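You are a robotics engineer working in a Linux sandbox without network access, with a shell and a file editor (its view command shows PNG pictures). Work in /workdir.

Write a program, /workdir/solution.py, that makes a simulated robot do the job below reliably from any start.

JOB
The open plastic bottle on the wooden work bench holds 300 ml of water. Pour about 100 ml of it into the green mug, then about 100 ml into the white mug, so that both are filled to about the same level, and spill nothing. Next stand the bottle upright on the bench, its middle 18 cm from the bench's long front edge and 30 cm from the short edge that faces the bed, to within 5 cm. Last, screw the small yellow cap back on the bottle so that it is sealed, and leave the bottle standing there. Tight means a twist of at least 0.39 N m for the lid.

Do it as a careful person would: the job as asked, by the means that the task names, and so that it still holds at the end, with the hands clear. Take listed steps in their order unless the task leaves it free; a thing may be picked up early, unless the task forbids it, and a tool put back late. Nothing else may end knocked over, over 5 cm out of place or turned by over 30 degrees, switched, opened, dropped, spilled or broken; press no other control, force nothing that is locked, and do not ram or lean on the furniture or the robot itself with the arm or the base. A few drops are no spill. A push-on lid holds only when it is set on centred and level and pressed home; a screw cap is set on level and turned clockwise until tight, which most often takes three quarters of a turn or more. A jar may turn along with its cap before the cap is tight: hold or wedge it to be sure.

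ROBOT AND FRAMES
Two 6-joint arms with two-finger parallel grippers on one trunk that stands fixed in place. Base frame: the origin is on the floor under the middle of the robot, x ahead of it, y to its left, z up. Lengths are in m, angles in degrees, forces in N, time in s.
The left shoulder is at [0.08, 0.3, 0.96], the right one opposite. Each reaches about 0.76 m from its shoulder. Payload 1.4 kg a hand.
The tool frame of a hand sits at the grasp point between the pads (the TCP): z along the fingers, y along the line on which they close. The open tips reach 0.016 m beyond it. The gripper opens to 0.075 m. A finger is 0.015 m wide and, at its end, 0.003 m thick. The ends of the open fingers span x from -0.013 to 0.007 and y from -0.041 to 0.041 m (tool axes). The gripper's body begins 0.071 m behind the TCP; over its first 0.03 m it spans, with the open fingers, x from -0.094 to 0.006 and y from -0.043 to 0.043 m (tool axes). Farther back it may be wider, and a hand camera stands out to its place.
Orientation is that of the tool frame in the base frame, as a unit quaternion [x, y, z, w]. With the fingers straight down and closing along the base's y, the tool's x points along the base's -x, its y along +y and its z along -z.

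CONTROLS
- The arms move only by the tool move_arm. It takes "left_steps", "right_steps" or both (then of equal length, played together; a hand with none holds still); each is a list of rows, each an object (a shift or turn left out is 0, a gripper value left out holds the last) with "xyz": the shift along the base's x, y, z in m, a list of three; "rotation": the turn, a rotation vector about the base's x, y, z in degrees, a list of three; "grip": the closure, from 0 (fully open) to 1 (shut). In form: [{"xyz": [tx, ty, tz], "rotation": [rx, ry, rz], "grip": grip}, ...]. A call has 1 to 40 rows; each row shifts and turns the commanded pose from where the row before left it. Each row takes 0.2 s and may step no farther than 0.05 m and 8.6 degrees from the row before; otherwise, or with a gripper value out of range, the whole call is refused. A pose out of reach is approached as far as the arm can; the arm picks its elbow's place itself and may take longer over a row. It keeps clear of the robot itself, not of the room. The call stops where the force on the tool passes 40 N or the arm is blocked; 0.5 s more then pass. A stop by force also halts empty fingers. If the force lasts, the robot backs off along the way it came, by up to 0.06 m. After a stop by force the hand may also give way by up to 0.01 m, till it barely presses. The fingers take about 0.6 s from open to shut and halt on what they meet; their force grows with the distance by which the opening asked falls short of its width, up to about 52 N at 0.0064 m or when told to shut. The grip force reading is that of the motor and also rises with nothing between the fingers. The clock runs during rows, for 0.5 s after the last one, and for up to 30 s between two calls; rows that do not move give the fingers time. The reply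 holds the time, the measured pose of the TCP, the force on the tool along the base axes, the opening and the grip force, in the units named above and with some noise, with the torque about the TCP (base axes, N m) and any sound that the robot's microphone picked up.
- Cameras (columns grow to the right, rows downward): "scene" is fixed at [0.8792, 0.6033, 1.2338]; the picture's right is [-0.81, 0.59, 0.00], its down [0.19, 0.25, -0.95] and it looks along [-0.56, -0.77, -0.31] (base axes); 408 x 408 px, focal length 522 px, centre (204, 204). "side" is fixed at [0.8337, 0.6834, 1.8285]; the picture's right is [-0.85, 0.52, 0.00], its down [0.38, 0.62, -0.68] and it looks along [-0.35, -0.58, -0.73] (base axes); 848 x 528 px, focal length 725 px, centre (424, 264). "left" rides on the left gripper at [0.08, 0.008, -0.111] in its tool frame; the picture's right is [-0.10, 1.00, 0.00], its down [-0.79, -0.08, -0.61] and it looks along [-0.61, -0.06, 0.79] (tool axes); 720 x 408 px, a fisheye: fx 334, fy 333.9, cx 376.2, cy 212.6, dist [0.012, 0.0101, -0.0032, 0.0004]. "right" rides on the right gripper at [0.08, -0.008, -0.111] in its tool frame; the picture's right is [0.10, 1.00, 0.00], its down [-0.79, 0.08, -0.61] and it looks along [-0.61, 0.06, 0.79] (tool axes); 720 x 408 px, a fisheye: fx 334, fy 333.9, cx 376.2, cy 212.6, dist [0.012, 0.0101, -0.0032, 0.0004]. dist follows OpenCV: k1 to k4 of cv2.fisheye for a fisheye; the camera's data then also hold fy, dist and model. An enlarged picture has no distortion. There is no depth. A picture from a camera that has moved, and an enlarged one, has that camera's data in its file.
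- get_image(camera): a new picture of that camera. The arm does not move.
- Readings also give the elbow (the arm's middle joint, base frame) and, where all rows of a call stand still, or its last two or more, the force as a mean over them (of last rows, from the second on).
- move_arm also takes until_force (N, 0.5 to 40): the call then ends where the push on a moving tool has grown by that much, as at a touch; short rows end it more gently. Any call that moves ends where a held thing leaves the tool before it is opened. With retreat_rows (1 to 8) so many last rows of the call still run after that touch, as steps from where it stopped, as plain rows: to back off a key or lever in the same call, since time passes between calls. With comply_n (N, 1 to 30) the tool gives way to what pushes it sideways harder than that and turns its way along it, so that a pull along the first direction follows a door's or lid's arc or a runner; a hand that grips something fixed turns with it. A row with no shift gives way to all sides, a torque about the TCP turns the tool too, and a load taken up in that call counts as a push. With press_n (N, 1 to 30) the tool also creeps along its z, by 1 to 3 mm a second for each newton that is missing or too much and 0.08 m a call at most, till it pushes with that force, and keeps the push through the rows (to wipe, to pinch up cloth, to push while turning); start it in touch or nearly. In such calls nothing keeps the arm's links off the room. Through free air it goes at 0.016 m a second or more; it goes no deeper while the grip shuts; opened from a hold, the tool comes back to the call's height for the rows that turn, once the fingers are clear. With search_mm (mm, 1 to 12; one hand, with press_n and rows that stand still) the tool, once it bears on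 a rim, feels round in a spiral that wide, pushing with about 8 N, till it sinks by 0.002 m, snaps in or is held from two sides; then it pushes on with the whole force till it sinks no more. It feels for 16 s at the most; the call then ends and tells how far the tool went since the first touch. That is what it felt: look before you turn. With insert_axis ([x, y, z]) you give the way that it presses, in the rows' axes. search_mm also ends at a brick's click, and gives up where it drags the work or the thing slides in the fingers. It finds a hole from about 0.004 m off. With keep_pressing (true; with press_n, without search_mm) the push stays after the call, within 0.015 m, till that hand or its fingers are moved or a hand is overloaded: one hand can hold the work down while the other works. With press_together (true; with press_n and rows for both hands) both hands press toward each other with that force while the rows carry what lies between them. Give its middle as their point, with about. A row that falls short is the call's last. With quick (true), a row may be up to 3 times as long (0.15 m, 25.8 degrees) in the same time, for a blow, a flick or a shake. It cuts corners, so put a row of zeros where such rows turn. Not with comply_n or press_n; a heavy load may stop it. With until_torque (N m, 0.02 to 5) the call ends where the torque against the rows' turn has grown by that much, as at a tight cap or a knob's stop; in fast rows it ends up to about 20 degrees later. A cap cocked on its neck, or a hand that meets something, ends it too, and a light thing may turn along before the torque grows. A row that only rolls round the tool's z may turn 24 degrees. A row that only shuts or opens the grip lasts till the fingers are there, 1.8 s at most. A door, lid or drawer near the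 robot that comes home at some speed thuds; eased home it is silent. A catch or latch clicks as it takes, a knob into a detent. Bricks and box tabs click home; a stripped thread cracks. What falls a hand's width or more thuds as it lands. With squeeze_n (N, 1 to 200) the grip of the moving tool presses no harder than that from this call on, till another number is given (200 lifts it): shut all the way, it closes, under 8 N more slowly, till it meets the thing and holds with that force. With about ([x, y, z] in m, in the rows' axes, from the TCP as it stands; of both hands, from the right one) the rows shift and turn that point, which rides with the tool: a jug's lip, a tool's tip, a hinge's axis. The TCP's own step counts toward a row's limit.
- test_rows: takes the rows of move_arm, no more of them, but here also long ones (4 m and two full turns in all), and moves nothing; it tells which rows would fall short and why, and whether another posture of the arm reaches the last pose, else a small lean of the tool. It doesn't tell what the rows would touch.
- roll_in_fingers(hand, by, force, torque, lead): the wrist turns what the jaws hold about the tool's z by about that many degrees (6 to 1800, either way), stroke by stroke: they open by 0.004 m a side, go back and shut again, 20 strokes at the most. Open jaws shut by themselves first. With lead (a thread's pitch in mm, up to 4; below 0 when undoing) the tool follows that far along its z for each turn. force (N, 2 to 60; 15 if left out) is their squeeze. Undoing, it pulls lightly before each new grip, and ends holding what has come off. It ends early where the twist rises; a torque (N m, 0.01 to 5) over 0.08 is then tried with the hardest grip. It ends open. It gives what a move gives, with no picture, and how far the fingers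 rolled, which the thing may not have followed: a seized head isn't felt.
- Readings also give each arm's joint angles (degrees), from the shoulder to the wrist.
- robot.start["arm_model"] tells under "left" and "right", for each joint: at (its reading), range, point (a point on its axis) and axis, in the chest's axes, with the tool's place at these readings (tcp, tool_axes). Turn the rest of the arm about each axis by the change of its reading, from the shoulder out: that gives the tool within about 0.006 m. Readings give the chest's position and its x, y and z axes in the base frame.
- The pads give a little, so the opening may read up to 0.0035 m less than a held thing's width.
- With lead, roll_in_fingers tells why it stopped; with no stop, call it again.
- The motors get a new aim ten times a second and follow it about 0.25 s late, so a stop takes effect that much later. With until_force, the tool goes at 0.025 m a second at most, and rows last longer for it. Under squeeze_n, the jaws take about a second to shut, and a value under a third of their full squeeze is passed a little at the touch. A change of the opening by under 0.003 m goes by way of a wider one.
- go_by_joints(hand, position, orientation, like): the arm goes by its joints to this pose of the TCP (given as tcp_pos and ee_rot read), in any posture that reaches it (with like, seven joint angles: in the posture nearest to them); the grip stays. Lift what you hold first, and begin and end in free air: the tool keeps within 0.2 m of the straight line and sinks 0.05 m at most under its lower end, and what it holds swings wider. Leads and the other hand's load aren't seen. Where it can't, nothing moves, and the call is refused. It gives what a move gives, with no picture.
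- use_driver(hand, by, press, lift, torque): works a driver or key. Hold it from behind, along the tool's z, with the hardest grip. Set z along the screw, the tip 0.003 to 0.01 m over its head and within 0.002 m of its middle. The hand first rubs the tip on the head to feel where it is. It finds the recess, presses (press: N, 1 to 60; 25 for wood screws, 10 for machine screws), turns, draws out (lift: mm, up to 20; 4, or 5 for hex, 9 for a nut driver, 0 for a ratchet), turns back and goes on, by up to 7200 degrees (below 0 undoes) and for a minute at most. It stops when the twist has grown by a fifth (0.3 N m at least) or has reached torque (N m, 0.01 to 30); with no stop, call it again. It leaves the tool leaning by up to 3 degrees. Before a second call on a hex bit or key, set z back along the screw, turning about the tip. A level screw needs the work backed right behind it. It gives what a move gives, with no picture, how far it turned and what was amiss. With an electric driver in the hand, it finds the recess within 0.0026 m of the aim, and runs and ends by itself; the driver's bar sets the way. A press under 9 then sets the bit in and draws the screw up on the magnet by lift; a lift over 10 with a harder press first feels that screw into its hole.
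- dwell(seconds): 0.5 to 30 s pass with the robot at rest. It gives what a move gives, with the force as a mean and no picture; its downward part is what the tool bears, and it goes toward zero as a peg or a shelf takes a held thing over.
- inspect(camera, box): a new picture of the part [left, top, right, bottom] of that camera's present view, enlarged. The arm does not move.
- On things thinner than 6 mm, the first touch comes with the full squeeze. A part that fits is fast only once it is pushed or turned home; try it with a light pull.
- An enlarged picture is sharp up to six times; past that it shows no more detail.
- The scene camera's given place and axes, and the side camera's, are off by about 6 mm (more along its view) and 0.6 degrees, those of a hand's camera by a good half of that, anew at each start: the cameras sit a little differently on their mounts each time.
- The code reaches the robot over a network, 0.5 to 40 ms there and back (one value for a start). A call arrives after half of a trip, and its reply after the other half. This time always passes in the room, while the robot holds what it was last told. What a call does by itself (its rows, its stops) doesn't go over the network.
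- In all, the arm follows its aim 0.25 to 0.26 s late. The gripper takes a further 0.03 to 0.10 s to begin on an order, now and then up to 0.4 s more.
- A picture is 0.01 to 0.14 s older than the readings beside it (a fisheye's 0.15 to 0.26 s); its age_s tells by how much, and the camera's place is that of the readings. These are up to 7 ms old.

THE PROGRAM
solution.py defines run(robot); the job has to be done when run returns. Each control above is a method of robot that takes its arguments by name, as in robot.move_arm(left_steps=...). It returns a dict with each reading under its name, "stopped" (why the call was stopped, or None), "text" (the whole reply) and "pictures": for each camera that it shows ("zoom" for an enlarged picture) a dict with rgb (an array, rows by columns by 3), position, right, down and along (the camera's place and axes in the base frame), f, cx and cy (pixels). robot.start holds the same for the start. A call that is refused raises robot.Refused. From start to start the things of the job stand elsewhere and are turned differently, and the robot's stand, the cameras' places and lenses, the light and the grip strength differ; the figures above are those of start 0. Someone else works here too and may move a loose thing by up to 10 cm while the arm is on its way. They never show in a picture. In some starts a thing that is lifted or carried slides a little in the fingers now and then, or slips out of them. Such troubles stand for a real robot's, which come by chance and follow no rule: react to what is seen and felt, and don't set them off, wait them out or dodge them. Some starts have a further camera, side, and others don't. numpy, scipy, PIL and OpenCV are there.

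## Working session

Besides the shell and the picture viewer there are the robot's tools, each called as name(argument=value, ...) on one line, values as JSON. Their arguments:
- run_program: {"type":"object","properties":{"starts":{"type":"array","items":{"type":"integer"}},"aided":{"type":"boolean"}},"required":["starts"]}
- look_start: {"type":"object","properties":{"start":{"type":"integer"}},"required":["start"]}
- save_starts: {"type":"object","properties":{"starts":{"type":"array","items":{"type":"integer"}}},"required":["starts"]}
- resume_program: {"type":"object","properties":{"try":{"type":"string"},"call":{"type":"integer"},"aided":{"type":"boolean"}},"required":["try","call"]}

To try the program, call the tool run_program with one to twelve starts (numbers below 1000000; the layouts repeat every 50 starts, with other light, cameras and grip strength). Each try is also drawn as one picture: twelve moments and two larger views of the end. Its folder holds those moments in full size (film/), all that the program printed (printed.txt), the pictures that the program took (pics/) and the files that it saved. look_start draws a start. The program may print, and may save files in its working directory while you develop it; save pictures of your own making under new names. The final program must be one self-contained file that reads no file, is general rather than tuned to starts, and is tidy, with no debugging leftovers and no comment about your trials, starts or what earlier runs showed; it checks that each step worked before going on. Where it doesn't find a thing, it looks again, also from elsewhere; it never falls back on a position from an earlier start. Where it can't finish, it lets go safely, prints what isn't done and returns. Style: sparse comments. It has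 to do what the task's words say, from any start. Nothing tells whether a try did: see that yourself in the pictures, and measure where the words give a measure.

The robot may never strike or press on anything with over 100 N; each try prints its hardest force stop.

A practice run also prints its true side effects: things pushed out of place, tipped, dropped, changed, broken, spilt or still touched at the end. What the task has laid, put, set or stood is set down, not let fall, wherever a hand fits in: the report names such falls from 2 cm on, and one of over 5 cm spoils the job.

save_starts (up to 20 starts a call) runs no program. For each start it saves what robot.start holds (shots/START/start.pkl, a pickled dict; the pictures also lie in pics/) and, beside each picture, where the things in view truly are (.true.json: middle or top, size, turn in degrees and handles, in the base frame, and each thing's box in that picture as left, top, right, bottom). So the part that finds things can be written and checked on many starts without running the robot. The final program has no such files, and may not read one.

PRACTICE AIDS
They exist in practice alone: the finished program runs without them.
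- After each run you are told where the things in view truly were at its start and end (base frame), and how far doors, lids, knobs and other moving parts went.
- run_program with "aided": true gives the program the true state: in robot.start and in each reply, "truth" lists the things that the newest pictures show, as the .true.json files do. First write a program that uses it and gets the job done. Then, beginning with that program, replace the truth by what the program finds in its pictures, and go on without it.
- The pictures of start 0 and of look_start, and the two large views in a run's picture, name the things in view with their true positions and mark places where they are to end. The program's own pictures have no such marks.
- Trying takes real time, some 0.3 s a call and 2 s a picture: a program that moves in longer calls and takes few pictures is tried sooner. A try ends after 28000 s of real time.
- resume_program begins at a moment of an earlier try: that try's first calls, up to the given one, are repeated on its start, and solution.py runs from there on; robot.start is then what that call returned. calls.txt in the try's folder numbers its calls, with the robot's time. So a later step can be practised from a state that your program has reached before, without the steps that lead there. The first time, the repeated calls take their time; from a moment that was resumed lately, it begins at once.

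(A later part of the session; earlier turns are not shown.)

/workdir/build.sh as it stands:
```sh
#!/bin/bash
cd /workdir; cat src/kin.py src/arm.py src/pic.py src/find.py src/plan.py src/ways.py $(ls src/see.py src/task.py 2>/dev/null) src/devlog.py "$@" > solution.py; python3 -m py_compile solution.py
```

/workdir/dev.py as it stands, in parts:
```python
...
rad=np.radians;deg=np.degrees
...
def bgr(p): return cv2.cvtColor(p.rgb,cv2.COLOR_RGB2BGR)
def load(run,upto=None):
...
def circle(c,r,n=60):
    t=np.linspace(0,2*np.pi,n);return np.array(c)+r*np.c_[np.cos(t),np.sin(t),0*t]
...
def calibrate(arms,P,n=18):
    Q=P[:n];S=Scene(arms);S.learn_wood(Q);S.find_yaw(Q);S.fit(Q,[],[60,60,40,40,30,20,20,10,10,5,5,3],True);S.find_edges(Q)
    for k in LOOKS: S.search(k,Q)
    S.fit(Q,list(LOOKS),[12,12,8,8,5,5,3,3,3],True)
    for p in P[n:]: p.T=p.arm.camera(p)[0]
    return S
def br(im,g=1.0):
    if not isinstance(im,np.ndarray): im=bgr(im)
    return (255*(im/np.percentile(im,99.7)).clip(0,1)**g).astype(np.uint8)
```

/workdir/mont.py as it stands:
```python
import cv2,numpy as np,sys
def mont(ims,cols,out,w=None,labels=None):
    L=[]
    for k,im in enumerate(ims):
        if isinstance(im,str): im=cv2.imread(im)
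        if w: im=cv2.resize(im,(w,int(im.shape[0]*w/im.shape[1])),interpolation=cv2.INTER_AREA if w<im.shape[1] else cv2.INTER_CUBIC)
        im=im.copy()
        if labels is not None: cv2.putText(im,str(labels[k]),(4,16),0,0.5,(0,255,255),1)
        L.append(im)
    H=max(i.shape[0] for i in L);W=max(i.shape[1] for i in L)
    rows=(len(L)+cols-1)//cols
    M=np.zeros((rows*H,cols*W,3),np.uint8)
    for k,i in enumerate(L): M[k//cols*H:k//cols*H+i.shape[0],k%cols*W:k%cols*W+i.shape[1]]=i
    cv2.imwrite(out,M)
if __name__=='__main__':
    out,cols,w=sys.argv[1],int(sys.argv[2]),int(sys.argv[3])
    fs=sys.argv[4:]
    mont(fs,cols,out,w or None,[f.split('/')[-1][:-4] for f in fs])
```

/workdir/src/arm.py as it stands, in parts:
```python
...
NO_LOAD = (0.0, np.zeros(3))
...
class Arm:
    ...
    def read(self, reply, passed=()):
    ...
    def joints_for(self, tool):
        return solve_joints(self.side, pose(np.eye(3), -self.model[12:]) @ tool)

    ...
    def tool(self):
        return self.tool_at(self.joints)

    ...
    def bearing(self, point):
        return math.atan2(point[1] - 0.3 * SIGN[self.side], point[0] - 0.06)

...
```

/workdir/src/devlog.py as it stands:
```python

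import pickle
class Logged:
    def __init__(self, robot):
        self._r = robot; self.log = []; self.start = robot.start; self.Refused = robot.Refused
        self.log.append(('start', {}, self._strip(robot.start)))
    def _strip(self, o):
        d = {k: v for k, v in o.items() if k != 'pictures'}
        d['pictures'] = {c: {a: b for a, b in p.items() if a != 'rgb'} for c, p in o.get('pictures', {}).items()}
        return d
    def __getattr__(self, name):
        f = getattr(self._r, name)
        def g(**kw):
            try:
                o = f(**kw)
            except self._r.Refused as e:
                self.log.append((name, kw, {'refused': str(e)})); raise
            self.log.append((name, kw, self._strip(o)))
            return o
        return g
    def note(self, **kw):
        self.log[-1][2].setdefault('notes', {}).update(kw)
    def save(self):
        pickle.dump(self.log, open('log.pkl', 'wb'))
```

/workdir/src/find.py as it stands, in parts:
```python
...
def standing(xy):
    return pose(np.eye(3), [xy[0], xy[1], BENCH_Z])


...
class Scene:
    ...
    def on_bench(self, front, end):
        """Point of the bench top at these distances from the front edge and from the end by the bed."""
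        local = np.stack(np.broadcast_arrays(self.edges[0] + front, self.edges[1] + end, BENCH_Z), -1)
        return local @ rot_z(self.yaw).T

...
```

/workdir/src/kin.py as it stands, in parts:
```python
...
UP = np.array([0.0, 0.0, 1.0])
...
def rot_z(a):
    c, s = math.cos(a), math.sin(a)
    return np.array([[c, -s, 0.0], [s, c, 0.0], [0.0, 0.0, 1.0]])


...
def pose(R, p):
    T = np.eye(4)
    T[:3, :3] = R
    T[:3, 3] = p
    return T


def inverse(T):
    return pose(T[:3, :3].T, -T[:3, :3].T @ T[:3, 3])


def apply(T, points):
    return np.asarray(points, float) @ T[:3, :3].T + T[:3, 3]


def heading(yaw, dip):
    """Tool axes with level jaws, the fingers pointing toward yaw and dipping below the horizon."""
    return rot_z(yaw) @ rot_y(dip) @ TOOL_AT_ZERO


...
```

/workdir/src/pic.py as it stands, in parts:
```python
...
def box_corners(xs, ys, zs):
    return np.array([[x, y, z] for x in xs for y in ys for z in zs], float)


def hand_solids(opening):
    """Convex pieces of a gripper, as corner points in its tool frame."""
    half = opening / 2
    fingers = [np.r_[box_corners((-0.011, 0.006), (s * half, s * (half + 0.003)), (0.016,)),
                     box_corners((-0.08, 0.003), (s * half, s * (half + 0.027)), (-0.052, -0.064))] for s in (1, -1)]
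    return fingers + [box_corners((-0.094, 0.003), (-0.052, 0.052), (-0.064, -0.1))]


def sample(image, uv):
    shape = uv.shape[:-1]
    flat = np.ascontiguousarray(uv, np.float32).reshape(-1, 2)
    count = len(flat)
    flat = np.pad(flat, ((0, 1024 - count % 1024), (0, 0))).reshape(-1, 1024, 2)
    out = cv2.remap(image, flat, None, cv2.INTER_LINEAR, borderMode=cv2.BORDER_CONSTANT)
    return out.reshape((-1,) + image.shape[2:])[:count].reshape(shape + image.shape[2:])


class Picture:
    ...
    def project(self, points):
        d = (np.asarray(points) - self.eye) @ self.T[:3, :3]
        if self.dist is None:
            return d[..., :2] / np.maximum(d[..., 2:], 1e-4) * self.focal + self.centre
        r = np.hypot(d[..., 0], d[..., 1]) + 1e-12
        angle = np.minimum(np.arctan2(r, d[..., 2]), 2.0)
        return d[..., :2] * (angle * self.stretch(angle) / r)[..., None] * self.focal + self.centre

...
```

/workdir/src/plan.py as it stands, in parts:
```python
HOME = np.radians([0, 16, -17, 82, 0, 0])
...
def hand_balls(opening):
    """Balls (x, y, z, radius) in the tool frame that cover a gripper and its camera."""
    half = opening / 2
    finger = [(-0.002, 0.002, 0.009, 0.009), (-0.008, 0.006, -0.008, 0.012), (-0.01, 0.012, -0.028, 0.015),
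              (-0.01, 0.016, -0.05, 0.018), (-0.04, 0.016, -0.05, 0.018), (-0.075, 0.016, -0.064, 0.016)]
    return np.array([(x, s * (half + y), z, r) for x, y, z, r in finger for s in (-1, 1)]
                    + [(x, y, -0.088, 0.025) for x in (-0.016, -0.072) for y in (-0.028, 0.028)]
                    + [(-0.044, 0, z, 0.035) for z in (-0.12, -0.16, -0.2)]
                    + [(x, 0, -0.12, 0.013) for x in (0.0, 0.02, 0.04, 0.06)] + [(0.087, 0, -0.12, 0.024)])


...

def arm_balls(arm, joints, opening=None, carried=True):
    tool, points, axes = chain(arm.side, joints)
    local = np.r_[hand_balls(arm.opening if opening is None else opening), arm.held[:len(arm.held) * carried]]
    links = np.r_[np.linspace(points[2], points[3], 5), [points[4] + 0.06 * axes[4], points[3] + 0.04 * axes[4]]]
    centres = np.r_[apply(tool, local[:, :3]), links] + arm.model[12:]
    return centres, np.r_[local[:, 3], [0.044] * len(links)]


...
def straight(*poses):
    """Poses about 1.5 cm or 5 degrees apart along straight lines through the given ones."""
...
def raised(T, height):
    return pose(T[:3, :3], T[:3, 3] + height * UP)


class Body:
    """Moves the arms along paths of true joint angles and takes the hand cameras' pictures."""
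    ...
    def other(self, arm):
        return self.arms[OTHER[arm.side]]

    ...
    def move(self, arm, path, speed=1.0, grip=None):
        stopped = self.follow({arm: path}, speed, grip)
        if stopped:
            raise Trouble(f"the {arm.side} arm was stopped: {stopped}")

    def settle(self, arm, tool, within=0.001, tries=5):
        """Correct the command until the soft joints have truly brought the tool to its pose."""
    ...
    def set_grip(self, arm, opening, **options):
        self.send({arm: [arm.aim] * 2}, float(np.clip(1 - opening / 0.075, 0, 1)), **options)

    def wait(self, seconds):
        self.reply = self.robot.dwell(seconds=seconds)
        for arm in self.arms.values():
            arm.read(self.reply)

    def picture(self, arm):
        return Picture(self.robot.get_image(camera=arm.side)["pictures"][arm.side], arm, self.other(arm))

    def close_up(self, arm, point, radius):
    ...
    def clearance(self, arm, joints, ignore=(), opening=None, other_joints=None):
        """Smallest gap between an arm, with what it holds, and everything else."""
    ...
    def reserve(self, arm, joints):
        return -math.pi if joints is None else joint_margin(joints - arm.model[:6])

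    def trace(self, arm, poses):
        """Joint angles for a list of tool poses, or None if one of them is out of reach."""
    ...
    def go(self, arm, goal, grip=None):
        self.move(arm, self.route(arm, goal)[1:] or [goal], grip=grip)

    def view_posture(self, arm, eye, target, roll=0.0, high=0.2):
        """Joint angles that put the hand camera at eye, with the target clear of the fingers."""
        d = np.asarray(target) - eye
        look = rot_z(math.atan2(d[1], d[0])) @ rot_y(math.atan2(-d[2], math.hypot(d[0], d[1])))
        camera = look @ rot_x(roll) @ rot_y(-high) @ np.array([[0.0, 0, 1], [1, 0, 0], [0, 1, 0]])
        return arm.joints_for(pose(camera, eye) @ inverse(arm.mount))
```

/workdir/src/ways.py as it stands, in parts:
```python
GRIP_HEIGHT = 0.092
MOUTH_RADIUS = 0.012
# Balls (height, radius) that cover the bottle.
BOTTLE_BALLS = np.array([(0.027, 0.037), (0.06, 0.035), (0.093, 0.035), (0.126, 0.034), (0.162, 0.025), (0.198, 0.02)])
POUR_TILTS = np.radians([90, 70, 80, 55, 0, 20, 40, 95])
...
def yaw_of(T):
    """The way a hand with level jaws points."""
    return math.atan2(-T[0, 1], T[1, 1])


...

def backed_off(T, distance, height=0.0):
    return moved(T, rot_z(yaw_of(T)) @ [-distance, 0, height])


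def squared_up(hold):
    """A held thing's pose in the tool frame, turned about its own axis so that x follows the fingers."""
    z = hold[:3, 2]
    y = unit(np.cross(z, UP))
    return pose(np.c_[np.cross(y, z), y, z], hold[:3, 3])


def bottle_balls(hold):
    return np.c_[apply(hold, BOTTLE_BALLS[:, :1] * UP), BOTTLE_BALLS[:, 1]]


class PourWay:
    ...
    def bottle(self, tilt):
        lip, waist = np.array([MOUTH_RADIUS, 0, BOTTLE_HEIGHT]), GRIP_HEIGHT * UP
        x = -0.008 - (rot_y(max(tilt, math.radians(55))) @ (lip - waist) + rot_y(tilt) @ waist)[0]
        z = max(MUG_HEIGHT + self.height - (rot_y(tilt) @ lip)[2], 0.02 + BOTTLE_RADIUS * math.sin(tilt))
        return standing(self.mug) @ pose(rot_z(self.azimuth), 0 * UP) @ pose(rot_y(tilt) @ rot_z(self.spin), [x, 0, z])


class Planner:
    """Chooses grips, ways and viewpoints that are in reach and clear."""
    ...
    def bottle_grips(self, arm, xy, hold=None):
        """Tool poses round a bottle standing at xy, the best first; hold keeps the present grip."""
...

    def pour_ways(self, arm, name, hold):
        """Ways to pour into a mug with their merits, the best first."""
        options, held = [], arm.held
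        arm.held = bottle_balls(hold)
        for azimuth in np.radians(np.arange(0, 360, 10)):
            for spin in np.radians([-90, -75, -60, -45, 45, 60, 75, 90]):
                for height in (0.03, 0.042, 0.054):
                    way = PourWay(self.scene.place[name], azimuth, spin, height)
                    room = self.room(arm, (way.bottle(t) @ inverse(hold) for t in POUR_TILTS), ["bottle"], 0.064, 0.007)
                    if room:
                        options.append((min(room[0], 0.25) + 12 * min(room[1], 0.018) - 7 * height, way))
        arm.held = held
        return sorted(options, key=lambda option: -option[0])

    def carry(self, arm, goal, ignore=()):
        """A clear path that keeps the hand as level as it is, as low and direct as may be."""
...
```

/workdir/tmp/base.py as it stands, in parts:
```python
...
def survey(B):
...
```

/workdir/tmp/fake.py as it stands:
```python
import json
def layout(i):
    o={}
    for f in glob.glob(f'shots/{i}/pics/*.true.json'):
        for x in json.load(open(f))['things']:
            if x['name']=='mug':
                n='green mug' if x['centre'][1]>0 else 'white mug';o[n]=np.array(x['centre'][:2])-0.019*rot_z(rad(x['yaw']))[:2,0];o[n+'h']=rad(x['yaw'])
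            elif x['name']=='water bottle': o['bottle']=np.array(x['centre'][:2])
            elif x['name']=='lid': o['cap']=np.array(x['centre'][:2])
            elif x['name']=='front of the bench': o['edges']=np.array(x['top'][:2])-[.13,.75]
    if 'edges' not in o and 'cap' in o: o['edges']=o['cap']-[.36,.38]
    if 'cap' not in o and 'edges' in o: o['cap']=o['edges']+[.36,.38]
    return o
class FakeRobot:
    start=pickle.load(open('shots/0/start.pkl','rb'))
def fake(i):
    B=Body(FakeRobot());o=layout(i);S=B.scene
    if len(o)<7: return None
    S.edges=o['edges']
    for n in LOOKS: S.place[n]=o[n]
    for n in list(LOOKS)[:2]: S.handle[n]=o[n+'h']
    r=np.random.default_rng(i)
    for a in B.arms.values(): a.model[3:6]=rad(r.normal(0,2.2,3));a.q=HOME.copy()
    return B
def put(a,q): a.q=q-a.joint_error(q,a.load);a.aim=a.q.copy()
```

View /workdir/tmp/m.png

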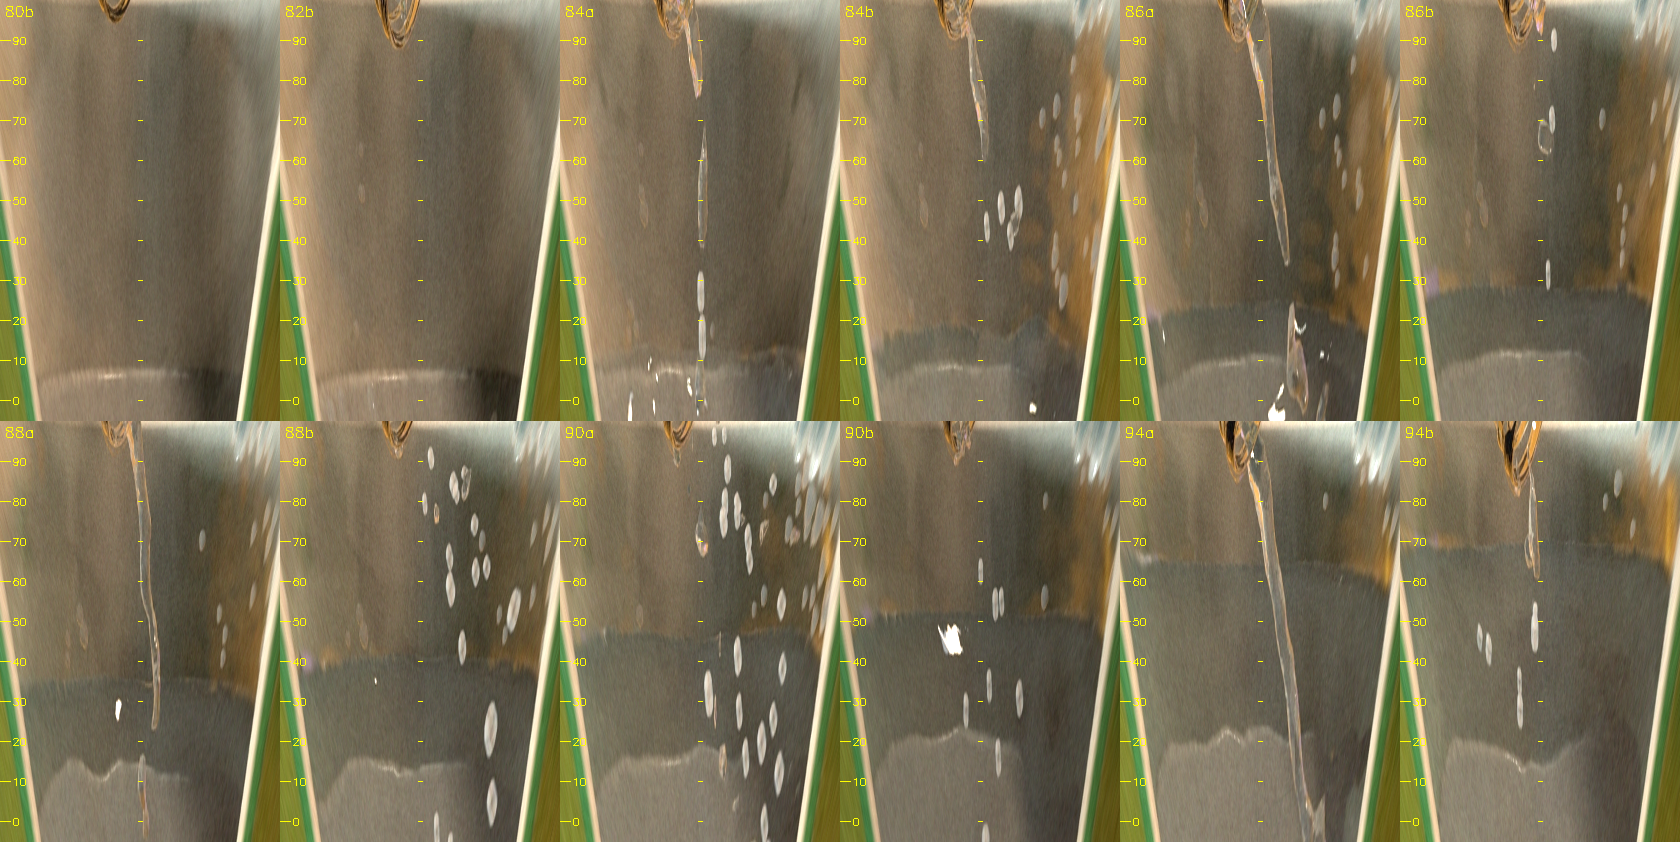

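```bash
cd /workdir
cat > tmp/exp5.py <<'EOF'
def main(robot):
    B=Body(robot);arms=B.arms;S=B.scene;PL=Planner(B)
    survey(B)
    a=arms['left'];o=arms['right']
    B.go(o,HOME)
    T=pose(heading(0,math.radians(40)),[0.52,0.14,0.93])
    B.go(a,a.joints_for(T));B.settle(a,T)
    for local,r,eye,op in [((-0.01,0,-0.09),0.13,(-0.01,-0.3,-0.09),0.075),((0,0,0),0.03,(0,-0.24,-0.02),0.075),((0,0,0),0.03,(0,-0.24,-0.02),0.0)]:
        X=apply(T,local);q=B.view_posture(o,apply(T,eye),X,0,0.15);print(B.reserve(o,q),B.clearance(o,q))
        B.go(o,q);B.set_grip(a,op);B.wait(1);B.picture(o);B.close_up(o,X,r);robot.note(tool=a.tool,opening=a.opening)
    for op in (0.0,0.03,0.06,0.075):
        B.set_grip(a,op);B.wait(1);B.picture(a);B.close_up(a,apply(a.tool,(0,0,0.01)),0.05);robot.note(tool=a.tool,opening=a.opening)
    B.set_grip(a,0.058)
    X=apply(T,(-0.01,0,-0.09));B.go(o,B.view_posture(o,apply(T,(-0.01,-0.33,-0.09)),X,0,0.15))
    for roll in (90,-90):
        q=a.joints_for(T)+np.radians([0,0,0,0,0,roll]);B.go(a,q);B.picture(o);B.close_up(o,apply(a.tool,(-0.044,0,-0.09)),0.13);robot.note(tool=a.tool,opening=a.opening)
EOF
./build.sh tmp/base.py tmp/exp5.py
```

```text
(no output)
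```

run_program(starts=[6], aided=true)

```text
start 6: the program ran to its end; ended at 92 s after 73 calls; force stops 0; side effects: none; picture: runs/010_start6/film.png
truly, at the start (base frame, m): water bottle middle [0.562, -0.09, 0.866], turned -98.0 degrees; mug middle [0.544, 0.26, 0.807], turned -158.0 degrees; mug middle [0.545, -0.225, 0.807], turned 74.0 degrees; front of the bench top [0.46, 0.45, 0.76], turned -90.0 degrees; right bench drawer middle [0.578, 0.229, 0.646], slid to 0.0 (shut 0.0, open 0.39); purple sleep mask middle [0.701, 0.28, 0.763], its own corners [[0.669, 0.355, 0.763], [0.641, 0.224, 0.763], [0.728, 0.208, 0.763], [0.755, 0.335, 0.763]], 91% lying open; lid middle [0.69, 0.08, 0.766], turned -90.0 degrees; purple sleep mask middle [0.696, 0.55, 0.763], its own corners [[0.64, 0.61, 0.763], [0.659, 0.478, 0.763], [0.746, 0.491, 0.763], [0.728, 0.62, 0.763]], 91% lying open
truly, at the end (base frame, m): water bottle middle [0.562, -0.09, 0.866], turned -98.0 degrees; mug middle [0.544, 0.26, 0.807], turned -158.0 degrees; mug middle [0.545, -0.225, 0.807], turned 74.0 degrees; front of the bench top [0.46, 0.45, 0.76], turned -90.0 degrees; lid middle [0.69, 0.08, 0.766], turned -90.0 degrees; purple sleep mask middle [0.701, 0.28, 0.763], its own corners [[0.669, 0.355, 0.763], [0.641, 0.224, 0.763], [0.728, 0.208, 0.763], [0.755, 0.335, 0.763]], 91% lying open; right bench drawer middle [0.578, 0.229, 0.646], slid to 0.0 (shut 0.0, open 0.39); blue sleep mask middle [0.848, 0.217, 0.768], its own corners [[0.897, 0.219, 0.763], [0.897, 0.219, 0.768], [0.812, 0.24, 0.768], [0.812, 0.241, 0.763]], 46% lying open
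truly, parts that move: right bench drawer slides from 0 (shut) to 390 (open) mm: 0 at the start, 0 to 0 on the way, 0 at the end
0.61 0.82 0.75 0.58
[0.5637 0.2684] [ 0.5424 -0.2432] [ 0.5645 -0.0905] [0.6926 0.0787]
0.5315359474346195 0.056406991359933226
0.6583843071984798 0.006779815638052094
0.6583843071984798 0.006679925897484064
```

```bash
cd /workdir && cat >> dev.py <<'EOF'
def plane(p,T,o,u,v,us,vs,ppm,grid=0.01,g=0.7):
    a,b=np.meshgrid(np.arange(*us,1/ppm),np.arange(*vs,1/ppm))
    im=br(sample(bgr(p),p.project(apply(T,np.array(o)+a[...,None]*np.array(u)+b[...,None]*np.array(v)))),g)
    for y in np.arange(math.ceil(vs[0]/grid)*grid,vs[1],grid):
        Y=int(round((y-vs[0])*ppm));cv2.putText(im,f'{y*1000:.0f}',(0,Y+4),0,0.35,(0,255,255))
        for x in np.arange(math.ceil(us[0]/grid)*grid,us[1],grid):
            X=int(round((x-us[0])*ppm));cv2.circle(im,(X,Y),1,(0,255,255),-1);cv2.putText(im,f'{x*1000:.0f}',(X-10,10),0,0.33,(0,255,255))
    return im
def hcat(ims,out='tmp/m.png'):
    H=max(a.shape[0] for a in ims);im=np.hstack([np.pad(x,((0,H-x.shape[0]),(0,0),(0,0))) for x in ims])
    if out: cv2.imwrite(out,im)
    return im
def vcat(ims,out='tmp/m.png'):
    W=max(a.shape[1] for a in ims);cv2.imwrite(out,np.vstack([np.pad(x,((0,0),(0,W-x.shape[1]),(0,0))) for x in ims]))
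EOF
cat > tmp/t8.py <<'EOF'
exec(open('dev.py').read())
arms,P,truth,L=load('runs/010_start6');S=calibrate(arms,P)
Z=[p for p in P if p.dist is None];print([p.notes['opening'] for p in Z])
X,Y,W=np.eye(3)
r1=hcat([plane(Z[0],Z[0].notes['tool'],(0,-.04,0),W,X,(-.24,.03),(-.13,.12),2400,.02),plane(Z[1],Z[1].notes['tool'],(0,-.039,0),W,X,(-.025,.025),(-.025,.025),12000,.005),plane(Z[2],Z[2].notes['tool'],(0,-.001,0),W,X,(-.025,.025),(-.025,.025),12000,.005)],None)
r2=hcat([plane(Z[7],Z[7].notes['tool'],(-.08,0,0),W,Y,(-.24,.03),(-.1,.1),2400,.02),plane(Z[8],Z[8].notes['tool'],(-.0,0,0),W,Y,(-.24,.03),(-.1,.1),2400,.02),cv2.resize(br(Z[4]),(480,480))],None)
vcat([r1,r2]);print([apply(inverse(p.notes['tool']),p.eye) for p in Z[7:]])
pickle.dump((arms,P,truth,S),open('/tmp/r10.pkl','wb'))
EOF
python3 tmp/t8.py
```

```text
[0.075, 0.075, 0.0, 0.0, 0.03, 0.0601, 0.075, 0.058, 0.058]
[array([-0.371, -0.037, -0.088]), array([ 0.284,  0.045, -0.086])]
```

View /workdir/tmp/m.png

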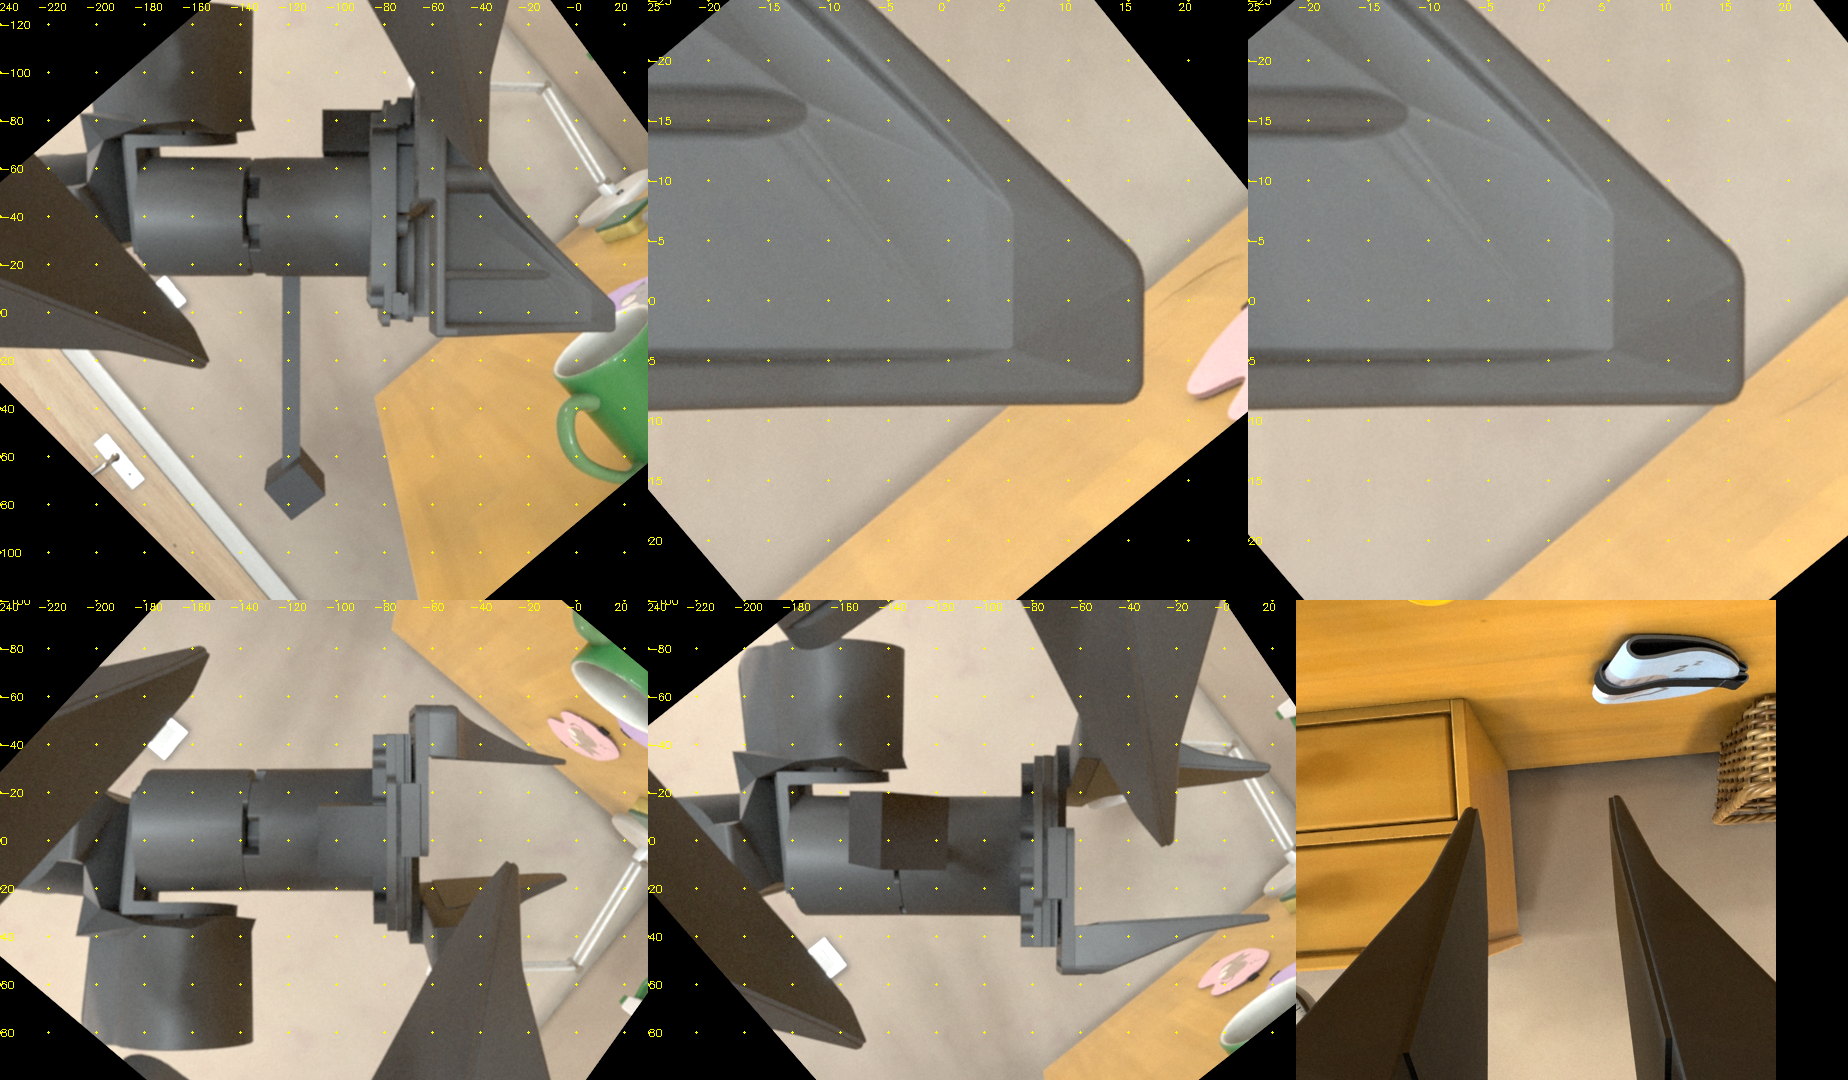

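```bash
cd /workdir
python3 - <<'EOF'
s=open('src/plan.py').read()
a=s.index("    finger = [");b=s.index("def arm_balls")
s=s[:a]+'''    finger = [(0.003, 0.0015, 0.012, 0.005), (-0.002, 0.003, 0.0, 0.01), (-0.004, 0.006, -0.02, 0.012),
              (-0.025, 0.007, -0.022, 0.012), (-0.004, 0.01, -0.04, 0.012), (-0.045, 0.011, -0.04, 0.012)]
    finger += [(x, 0.014, -0.059, 0.015) for x in (-0.004, -0.03, -0.055, -0.08)]
    return np.array([(x, s * (half + y), z, r) for x, y, z, r in finger for s in (-1, 1)]
                    + [(x, y, -0.077, 0.015) for x in (-0.084, -0.044, -0.004) for y in (-0.033, 0.033)]
                    + [(-0.076, 0, -0.09, 0.022)] + [(-0.044, 0, z, 0.033) for z in (-0.11, -0.14, -0.175)]
                    + [(x, 0, -0.122, 0.011) for x in (0.0, 0.02, 0.04, 0.06)] + [(0.086, 0, -0.121, 0.021)])


'''+s[b:]
open('src/plan.py','w').write(s)
s=open('src/pic.py').read()
a=s.index("    fingers = [np.r_");b=s.index("def sample")
s=s[:a]+'''    fingers = [np.r_[box_corners((-0.004, 0.007), (s * half, s * (half + 0.003)), (0.016,)),
                     box_corners((-0.08, 0.008), (s * (half + 0.002), s * (half + 0.025)), (-0.052, -0.068))] for s in (1, -1)]
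    return fingers + [box_corners((-0.094, 0.006), (-0.045, 0.045), (-0.062, -0.09))]


'''+s[b:]
open('src/pic.py','w').write(s)
s=open('src/ways.py').read()
s=s.replace('''def backed_off(''','''def cap_grip(foot, yaw, dip):
    """Tool pose with the fingers' lowest corners beside the cap, just above its lower edge."""
    R = heading(yaw, dip)
    return pose(R, foot + rot_z(yaw) @ [0.001, 0, 0.002] - R @ FINGER_CORNER)


def backed_off(''').replace("MOUTH_RADIUS = 0.012\n","MOUTH_RADIUS = 0.012\nFINGER_CORNER = np.array([0.007, 0.0, 0.016])\n")
s=s.replace('''    def pour_ways(''','''    def cap_grips(self, arm):
        """Tool poses at the cap on the bench with their merits, the best first."""
        foot, options = standing(self.scene.place["cap"])[:3, 3], []
        for dip in np.radians(np.arange(31, 47, 3)):
            for turn in np.radians(np.arange(-60, 61, 6)):
                T = cap_grip(foot, arm.bearing(foot) + turn, dip)
                room = self.room(arm, [T, backed_off(T, 0.02, 0.03)], ["cap"], 0.055, 0.0085)
                if room:
                    options.append((min(room[0], 0.2) + 20 * room[1] - abs(dip - 0.7) - 0.05 * abs(turn), T))
        return sorted(options, key=lambda option: -option[0])

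    def stroke(self, arm, foot, dip, holder_joints):
        """The widest range of yaws, highest first, over which a hand can turn a cap on the bottle."""
        yaws = arm.bearing(foot) + np.radians(np.arange(100, -101, -5))
        free = []
        for yaw in yaws:
            path = [arm.joints_for(raised(cap_grip(foot, yaw, dip), height)) for height in (0.0, 0.03)]
            free.append(min(self.body.reserve(arm, q) for q in path) > 0.12 and
                        self.body.clearance(arm, path[0], ["bottle", "cap"], 0.05, holder_joints) > 0.0)
        runs, count = ndimage.label(free)
        return yaws[runs == 1 + np.bincount(runs)[1:].argmax()] if count else yaws[:0]

    def pour_ways(''')
open('src/ways.py','w').write(s)
EOF
cat > tmp/t6.py <<'EOF'
exec(open('dev.py').read());exec(open('tmp/fake.py').read())
t=time.time()
for i in range(0,50):
    B=fake(i)
    PL=Planner(B);S=B.scene;o=f'{i:2d} {S.place["cap"]}';g=S.place['bottle']=S.on_bench(.18,.3)[:2]
    o+=' gap'+''.join(f" {np.linalg.norm(g-S.place[n]):.2f}" for n in S.handle)
    for s,a in B.arms.items():
        c=PL.cap_grips(a);h=B.other(a)
        o+=f' | {s[0]} {len(c):2d}'+(f' dip {deg(math.asin(-c[0][1][2,2])):.0f}' if c else '       ')
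        G=PL.bottle_grips(h,g);st=[(len(PL.stroke(a,np.r_[g,0.96],rad(40),h.joints_for(T))),round(deg(yaw_of(T)))) for T in G[:16]]
        o+=f' stroke {5*max(st)[0]-5} hold {max(st)[1]}'
    print(o)
print(time.time()-t)
EOF
python3 tmp/t6.py
```

```text
 0 [0.64 0.08] gap 0.16 0.25 | l 30 dip 40 stroke 90 hold 97 | r  0        stroke 40 hold -47
 1 [0.64 0.03] gap 0.31 0.17 | l 53 dip 40 stroke 35 hold 42 | r  1 dip 37 stroke 80 hold -91
 2 [0.59 0.13] gap 0.13 0.10 | l 20 dip 40 stroke 30 hold 35 | r  2 dip 37 stroke 60 hold -66
 3 [0.69 0.08] gap 0.23 0.21 | l 37 dip 40 stroke 60 hold 84 | r  0        stroke 20 hold 16
 4 [0.64 0.03] gap 0.33 0.20 | l 53 dip 40 stroke 55 hold 62 | r  1 dip 37 stroke 85 hold -91
 5 [0.64 0.08] gap 0.27 0.18 | l 54 dip 40 stroke 50 hold 57 | r  0        stroke 90 hold -97
 6 [0.69 0.08] gap 0.27 0.25 | l 32 dip 40 stroke 50 hold 74 | r  0        stroke 50 hold -74
 7 [0.64 0.08] gap 0.21 0.18 | l 54 dip 40 stroke 40 hold 47 | r  0        stroke 40 hold -47
 8 [0.69 0.03] gap 0.26 0.21 | l 19 dip 40 stroke 20 hold 49 | r  0        stroke 75 hold -98
 9 [0.69 0.03] gap 0.28 0.19 | l 19 dip 40 stroke 30 hold 59 | r  0        stroke 75 hold -98
10 [0.69 0.03] gap 0.28 0.20 | l 19 dip 40 stroke 50 hold 79 | r  0        stroke 75 hold -98
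11 [ 0.64 -0.02] gap 0.29 0.14 | l 45 dip 40 stroke 20 hold 37 | r  1 dip 37 stroke 80 hold -95
12 [0.64 0.03] gap 0.34 0.20 | l 53 dip 40 stroke 45 hold 52 | r  1 dip 37 stroke 85 hold -91
13 [0.69 0.08] gap 0.13 0.19 | l 28 dip 40 stroke 30 hold 54 | r  0        stroke 80 hold -104
14 [0.64 0.03] gap 0.17 0.21 | l 52 dip 40 stroke 55 hold 62 | r  1 dip 37 stroke 90 hold -101
15 [0.69 0.08] gap 0.14 0.20 | l  6 dip 40 stroke 40 hold 64 | r  0        stroke 20 hold 16
16 [0.59 0.03] gap 0.29 0.14 | l 48 dip 40 stroke 75 hold 76 | r 16 dip 40 stroke 90 hold -95
17 [0.64 0.08] gap 0.21 0.25 | l 54 dip 40 stroke 60 hold 67 | r  0        stroke 90 hold -97
18 [0.59 0.08] gap 0.26 0.16 | l 44 dip 40 stroke 60 hold 61 | r 14 dip 40 stroke 65 hold -71
19 [0.69 0.13] gap 0.30 0.25 | l 41 dip 40 stroke 35 hold 58 | r  0        stroke 50 hold -79
20 [0.64 0.03] gap 0.15 0.19 | l 21 dip 40 stroke 45 hold 52 | r  1 dip 37 stroke 45 hold -51
21 [0.74 0.08] gap 0.27 0.26 | l  0        stroke 50 hold 91 | r  0        stroke 20 hold -61
22 [0.64 0.03] gap 0.31 0.12 | l 53 dip 40 stroke 35 hold 42 | r  0        stroke 90 hold -101
23 [ 0.64 -0.02] gap 0.31 0.22 | l 45 dip 40 stroke 40 hold 57 | r  1 dip 37 stroke 75 hold -95
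24 [0.64 0.13] gap 0.22 0.18 | l 54 dip 40 stroke 45 hold 51 | r  0        stroke 45 hold -52
25 [0.69 0.08] gap 0.27 0.21 | l 37 dip 40 stroke 20 hold 44 | r  0        stroke 50 hold -74
26 [0.59 0.08] gap 0.16 0.14 | l 48 dip 40 stroke 45 hold 51 | r 14 dip 40 stroke 50 hold -51
27 [0.64 0.03] gap 0.31 0.22 | l 53 dip 40 stroke 75 hold 82 | r  1 dip 37 stroke 80 hold -91
28 [0.69 0.08] gap 0.23 0.11 | l 23 dip 40 stroke 20 hold 44 | r  0        stroke 50 hold -74
29 [0.69 0.03] gap 0.15 0.21 | l  2 dip 37 stroke 40 hold 69 | r  0        stroke 25 hold -48
30 [0.69 0.03] gap 0.14 0.17 | l  0        stroke 60 hold 89 | r  0        stroke 35 hold -58
31 [ 0.64 -0.02] gap 0.30 0.15 | l 45 dip 40 stroke 30 hold 47 | r  1 dip 37 stroke 90 hold -105
32 [0.59 0.08] gap 0.16 0.16 | l 60 dip 40 stroke 50 hold 51 | r 14 dip 40 stroke 100 hold -101
33 [0.64 0.08] gap 0.22 0.19 | l 34 dip 40 stroke 50 hold 57 | r  0        stroke 60 hold -67
34 [0.64 0.08] gap 0.26 0.20 | l 54 dip 40 stroke 90 hold 97 | r  0        stroke 90 hold -97
35 [0.69 0.08] gap 0.31 0.16 | l 37 dip 40 stroke 40 hold 64 | r  0        stroke 50 hold -74
36 [0.64 0.08] gap 0.25 0.26 | l 54 dip 40 stroke 60 hold 67 | r  0        stroke 90 hold -97
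37 [0.59 0.03] gap 0.21 0.17 | l 64 dip 40 stroke 45 hold 46 | r 16 dip 40 stroke 100 hold -105
38 [0.64 0.08] gap 0.24 0.15 | l 26 dip 40 stroke 40 hold 47 | r  0        stroke 60 hold -67
39 [0.59 0.13] gap 0.23 0.11 | l 36 dip 40 stroke 15 hold -5 | r  3 dip 40 stroke 75 hold -76
40 [0.69 0.13] gap 0.23 0.20 | l 41 dip 40 stroke 55 hold 78 | r  0        stroke 60 hold -89
41 [0.64 0.08] gap 0.12 0.22 | l 14 dip 40 stroke 50 hold 57 | r  0        stroke 30 hold -37
42 [0.69 0.08] gap 0.14 0.18 | l 15 dip 40 stroke 50 hold 74 | r  0        stroke 20 hold 16
43 [0.64 0.08] gap 0.17 0.20 | l 54 dip 40 stroke 50 hold 57 | r  0        stroke 30 hold -37
44 [0.69 0.03] gap 0.32 0.20 | l 19 dip 40 stroke 50 hold 79 | r  0        stroke 70 hold -88
45 [0.59 0.03] gap 0.13 0.19 | l 12 dip 40 stroke 55 hold 56 | r 16 dip 40 stroke 60 hold -65
46 [0.64 0.03] gap 0.22 0.18 | l 53 dip 40 stroke 30 hold 102 | r  1 dip 37 stroke 45 hold -51
47 [0.64 0.08] gap 0.29 0.23 | l 54 dip 40 stroke 40 hold 47 | r  0        stroke 65 hold -77
48 [0.64 0.13] gap 0.24 0.23 | l 38 dip 40 stroke 90 hold 101 | r  0        stroke 55 hold -62
49 [0.64 0.03] gap 0.28 0.23 | l 53 dip 40 stroke 55 hold 62 | r  1 dip 37 stroke 60 hold -71
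22.869677782058716
```

```bash
cd /workdir && cat >> src/devlog.py <<'EOF'
    def checkpoint(self, name, obj, body):
        r = body.robot; body.robot = None; rep = body.reply; body.reply = None
        pickle.dump((obj, self.start), open(f'ck_{name}.pkl', 'wb')); body.robot = r; body.reply = rep
        print('ck', name, len(self.log) - 1)
EOF
cat >> tmp/base.py <<'EOF'
def tr(B,name):
    for x in B.reply.get('truth',[]):
        if x['name']==name: return x
def line(B,a,T,speed=0.3,within=0.001):
    B.move(a,B.trace(a,straight(a.tool,T)),speed);B.settle(a,T,within)
def show(B,a,tag):
    c,b=tr(B,'lid'),tr(B,'water bottle');o=B.other(a)
    print(tag,c and (c['centre'],c['yaw'],c['tilt']),b and (b['centre'],b['yaw'],b['tilt']),a.opening,a.force,a.torque[2],o.torque[2],*[f'{k}={v}' for k,v in B.reply.items() if 'sound' in k or k=='stopped' and v])
EOF
cat > tmp/exp6.py <<'EOF'
def main(robot):
    B=Body(robot);arms=B.arms;S=B.scene;PL=Planner(B)
    survey(B)
    a=arms['right'];c=arms['left']
    B.go(c,HOME)
    T=PL.bottle_grips(a,S.place['bottle'])[0];pre=backed_off(T,0.075,0.02)
    B.go(a,a.joints_for(pre));line(B,a,backed_off(T,0.04));line(B,a,T)
    hold=squared_up(inverse(a.tool)@standing(S.place['bottle']))
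    B.set_grip(a,0,squeeze_n=25);a.held=bottle_balls(hold);a.load=(0.32,apply(hold,0.06*UP));del S.place['bottle']
    line(B,a,raised(T,0.025),0.3,0.003)
    g=S.on_bench(.18,.3)[:2];dip=math.radians(40)
    T=max(PL.bottle_grips(a,g,hold),key=lambda T:len(PL.stroke(c,np.r_[g,0.96],dip,a.joints_for(T))))
    B.move(a,PL.carry(a,raised(T,0.025)),0.6);line(B,a,raised(T,0.006),0.2);line(B,a,raised(T,-0.001),0.1,0.002)
    a.load=NO_LOAD;a.held=a.held[:0];B.move(a,[a.joints_for(T)],0.1);B.set_grip(a,0.075);S.place['bottle']=g;B.set_grip(a,0,squeeze_n=200)
    T=PL.cap_grips(c)[0][1];yaw=yaw_of(T)
    B.go(c,c.joints_for(backed_off(T,0.04,0.06)));B.set_grip(c,0.055);B.picture(c);B.close_up(c,np.r_[S.place['cap'],0.766],0.035)
    line(B,c,backed_off(T,0.01,0.025));B.close_up(c,np.r_[S.place['cap'],0.77],0.035)
    line(B,c,raised(T,0.006));line(B,c,T,0.1);B.picture(c);B.close_up(c,np.r_[S.place['cap'],0.77],0.035)
    B.set_grip(c,0,squeeze_n=20);show(B,c,'grip');B.close_up(c,apply(c.tool,(0,0,0.01)),0.03)
    line(B,c,raised(T,0.03));show(B,c,'lift');B.close_up(c,apply(c.tool,(0,0,0.01)),0.03)
    del S.place['cap'];yaws=PL.stroke(c,np.r_[g,0.96],dip,a.joints);print(np.degrees(yaws[[0,-1]]))
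    T=cap_grip(np.r_[g,0.973+0.03],yaws[0],dip)
    B.go(c,c.joints_for(T));B.picture(c);T=raised(T,-0.022);line(B,c,T)
    for k in range(2):
        d=np.array(tr(B,'water bottle')['centre'])-tr(B,'lid')['centre']+[0,0,0.1065+0.0065+0.006];print(d)
        T=pose(T[:3,:3],c.tool[:3,3]+d);line(B,c,T);B.close_up(c,apply(c.tool,(0.008,0,0.018)),0.035)
    show(B,c,'above');robot.checkpoint('above',(B,T,yaws),B)
    for k in range(1,9):
        B.move(c,[c.joints_for(raised(T,-0.004*k))],0.1);show(B,c,f'{k} {c.tool[2,3]-T[2,3]:.4f}')
    B.close_up(c,apply(c.tool,(0.008,0,0.018)),0.035)
EOF
./build.sh tmp/base.py tmp/exp6.py
```

```text
(no output)
```

run_program(starts=[34], aided=true)

```text
start 34: the program crashed; ended at 49 s after 28 calls; force stops 0; side effects: none; picture: runs/011_start34/film.png
truly, at the start (base frame, m): water bottle middle [0.497, -0.085, 0.866], turned -71.0 degrees; mug middle [0.349, 0.254, 0.807], turned 150.0 degrees; mug middle [0.376, -0.16, 0.807], turned 22.0 degrees; front of the bench top [0.41, 0.45, 0.76], turned -90.0 degrees; right bench drawer middle [0.528, 0.229, 0.646], slid to 0.0 (shut 0.0, open 0.39); purple sleep mask middle [0.651, 0.28, 0.763], its own corners [[0.619, 0.355, 0.763], [0.591, 0.224, 0.763], [0.678, 0.208, 0.763], [0.705, 0.335, 0.763]], 91% lying open; lid middle [0.64, 0.08, 0.766], turned -90.0 degrees; purple sleep mask middle [0.646, 0.55, 0.763], its own corners [[0.59, 0.61, 0.763], [0.609, 0.478, 0.763], [0.696, 0.491, 0.763], [0.678, 0.62, 0.763]], 91% lying open; blue sleep mask middle [0.798, 0.217, 0.768], its own corners [[0.847, 0.219, 0.763], [0.847, 0.219, 0.768], [0.762, 0.24, 0.768], [0.762, 0.241, 0.763]], 46% lying open
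truly, at the end (base frame, m): water bottle middle [0.497, -0.085, 0.866], turned -71.0 degrees; mug middle [0.349, 0.254, 0.807], turned 150.0 degrees; mug middle [0.376, -0.16, 0.807], turned 22.0 degrees; front of the bench top [0.41, 0.45, 0.76], turned -90.0 degrees; purple sleep mask middle [0.651, 0.28, 0.763], its own corners [[0.619, 0.355, 0.763], [0.591, 0.224, 0.763], [0.678, 0.208, 0.763], [0.705, 0.335, 0.763]], 91% lying open; right bench drawer middle [0.528, 0.229, 0.646], slid to 0.0 (shut 0.0, open 0.39); lid middle [0.64, 0.08, 0.766], turned -90.0 degrees
truly, parts that move: right bench drawer slides from 0 (shut) to 390 (open) mm: 0 at the start, 0 to 0 on the way, 0 at the end
0.86 0.41 0.23 0.52
[ 0.3619 -0.17  ] [ 0.5067 -0.0847] [ 0.3349 -0.1155] [0.6431 0.0808]
Traceback (most recent call last):
  File "solution.py", line 1055, in run
    try: main(robot)
         ~~~~^^^^^^^
  File "solution.py", line 1083, in main
    T=PL.bottle_grips(a,S.place['bottle'])[0];pre=backed_off(T,0.075,0.02)
      ~~~~~~~~~~~~~~~~~~~~~~~~~~~~~~~~~~~~^^^
IndexError: list index out of range
```

```bash
cd /workdir && python3 mont.py tmp/m.png 5 380 $(ls runs/011_start34/pics/*left.png | tail -9) $(ls runs/011_start34/pics/*right.png | tail -9)
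```

```text
(no output)
```

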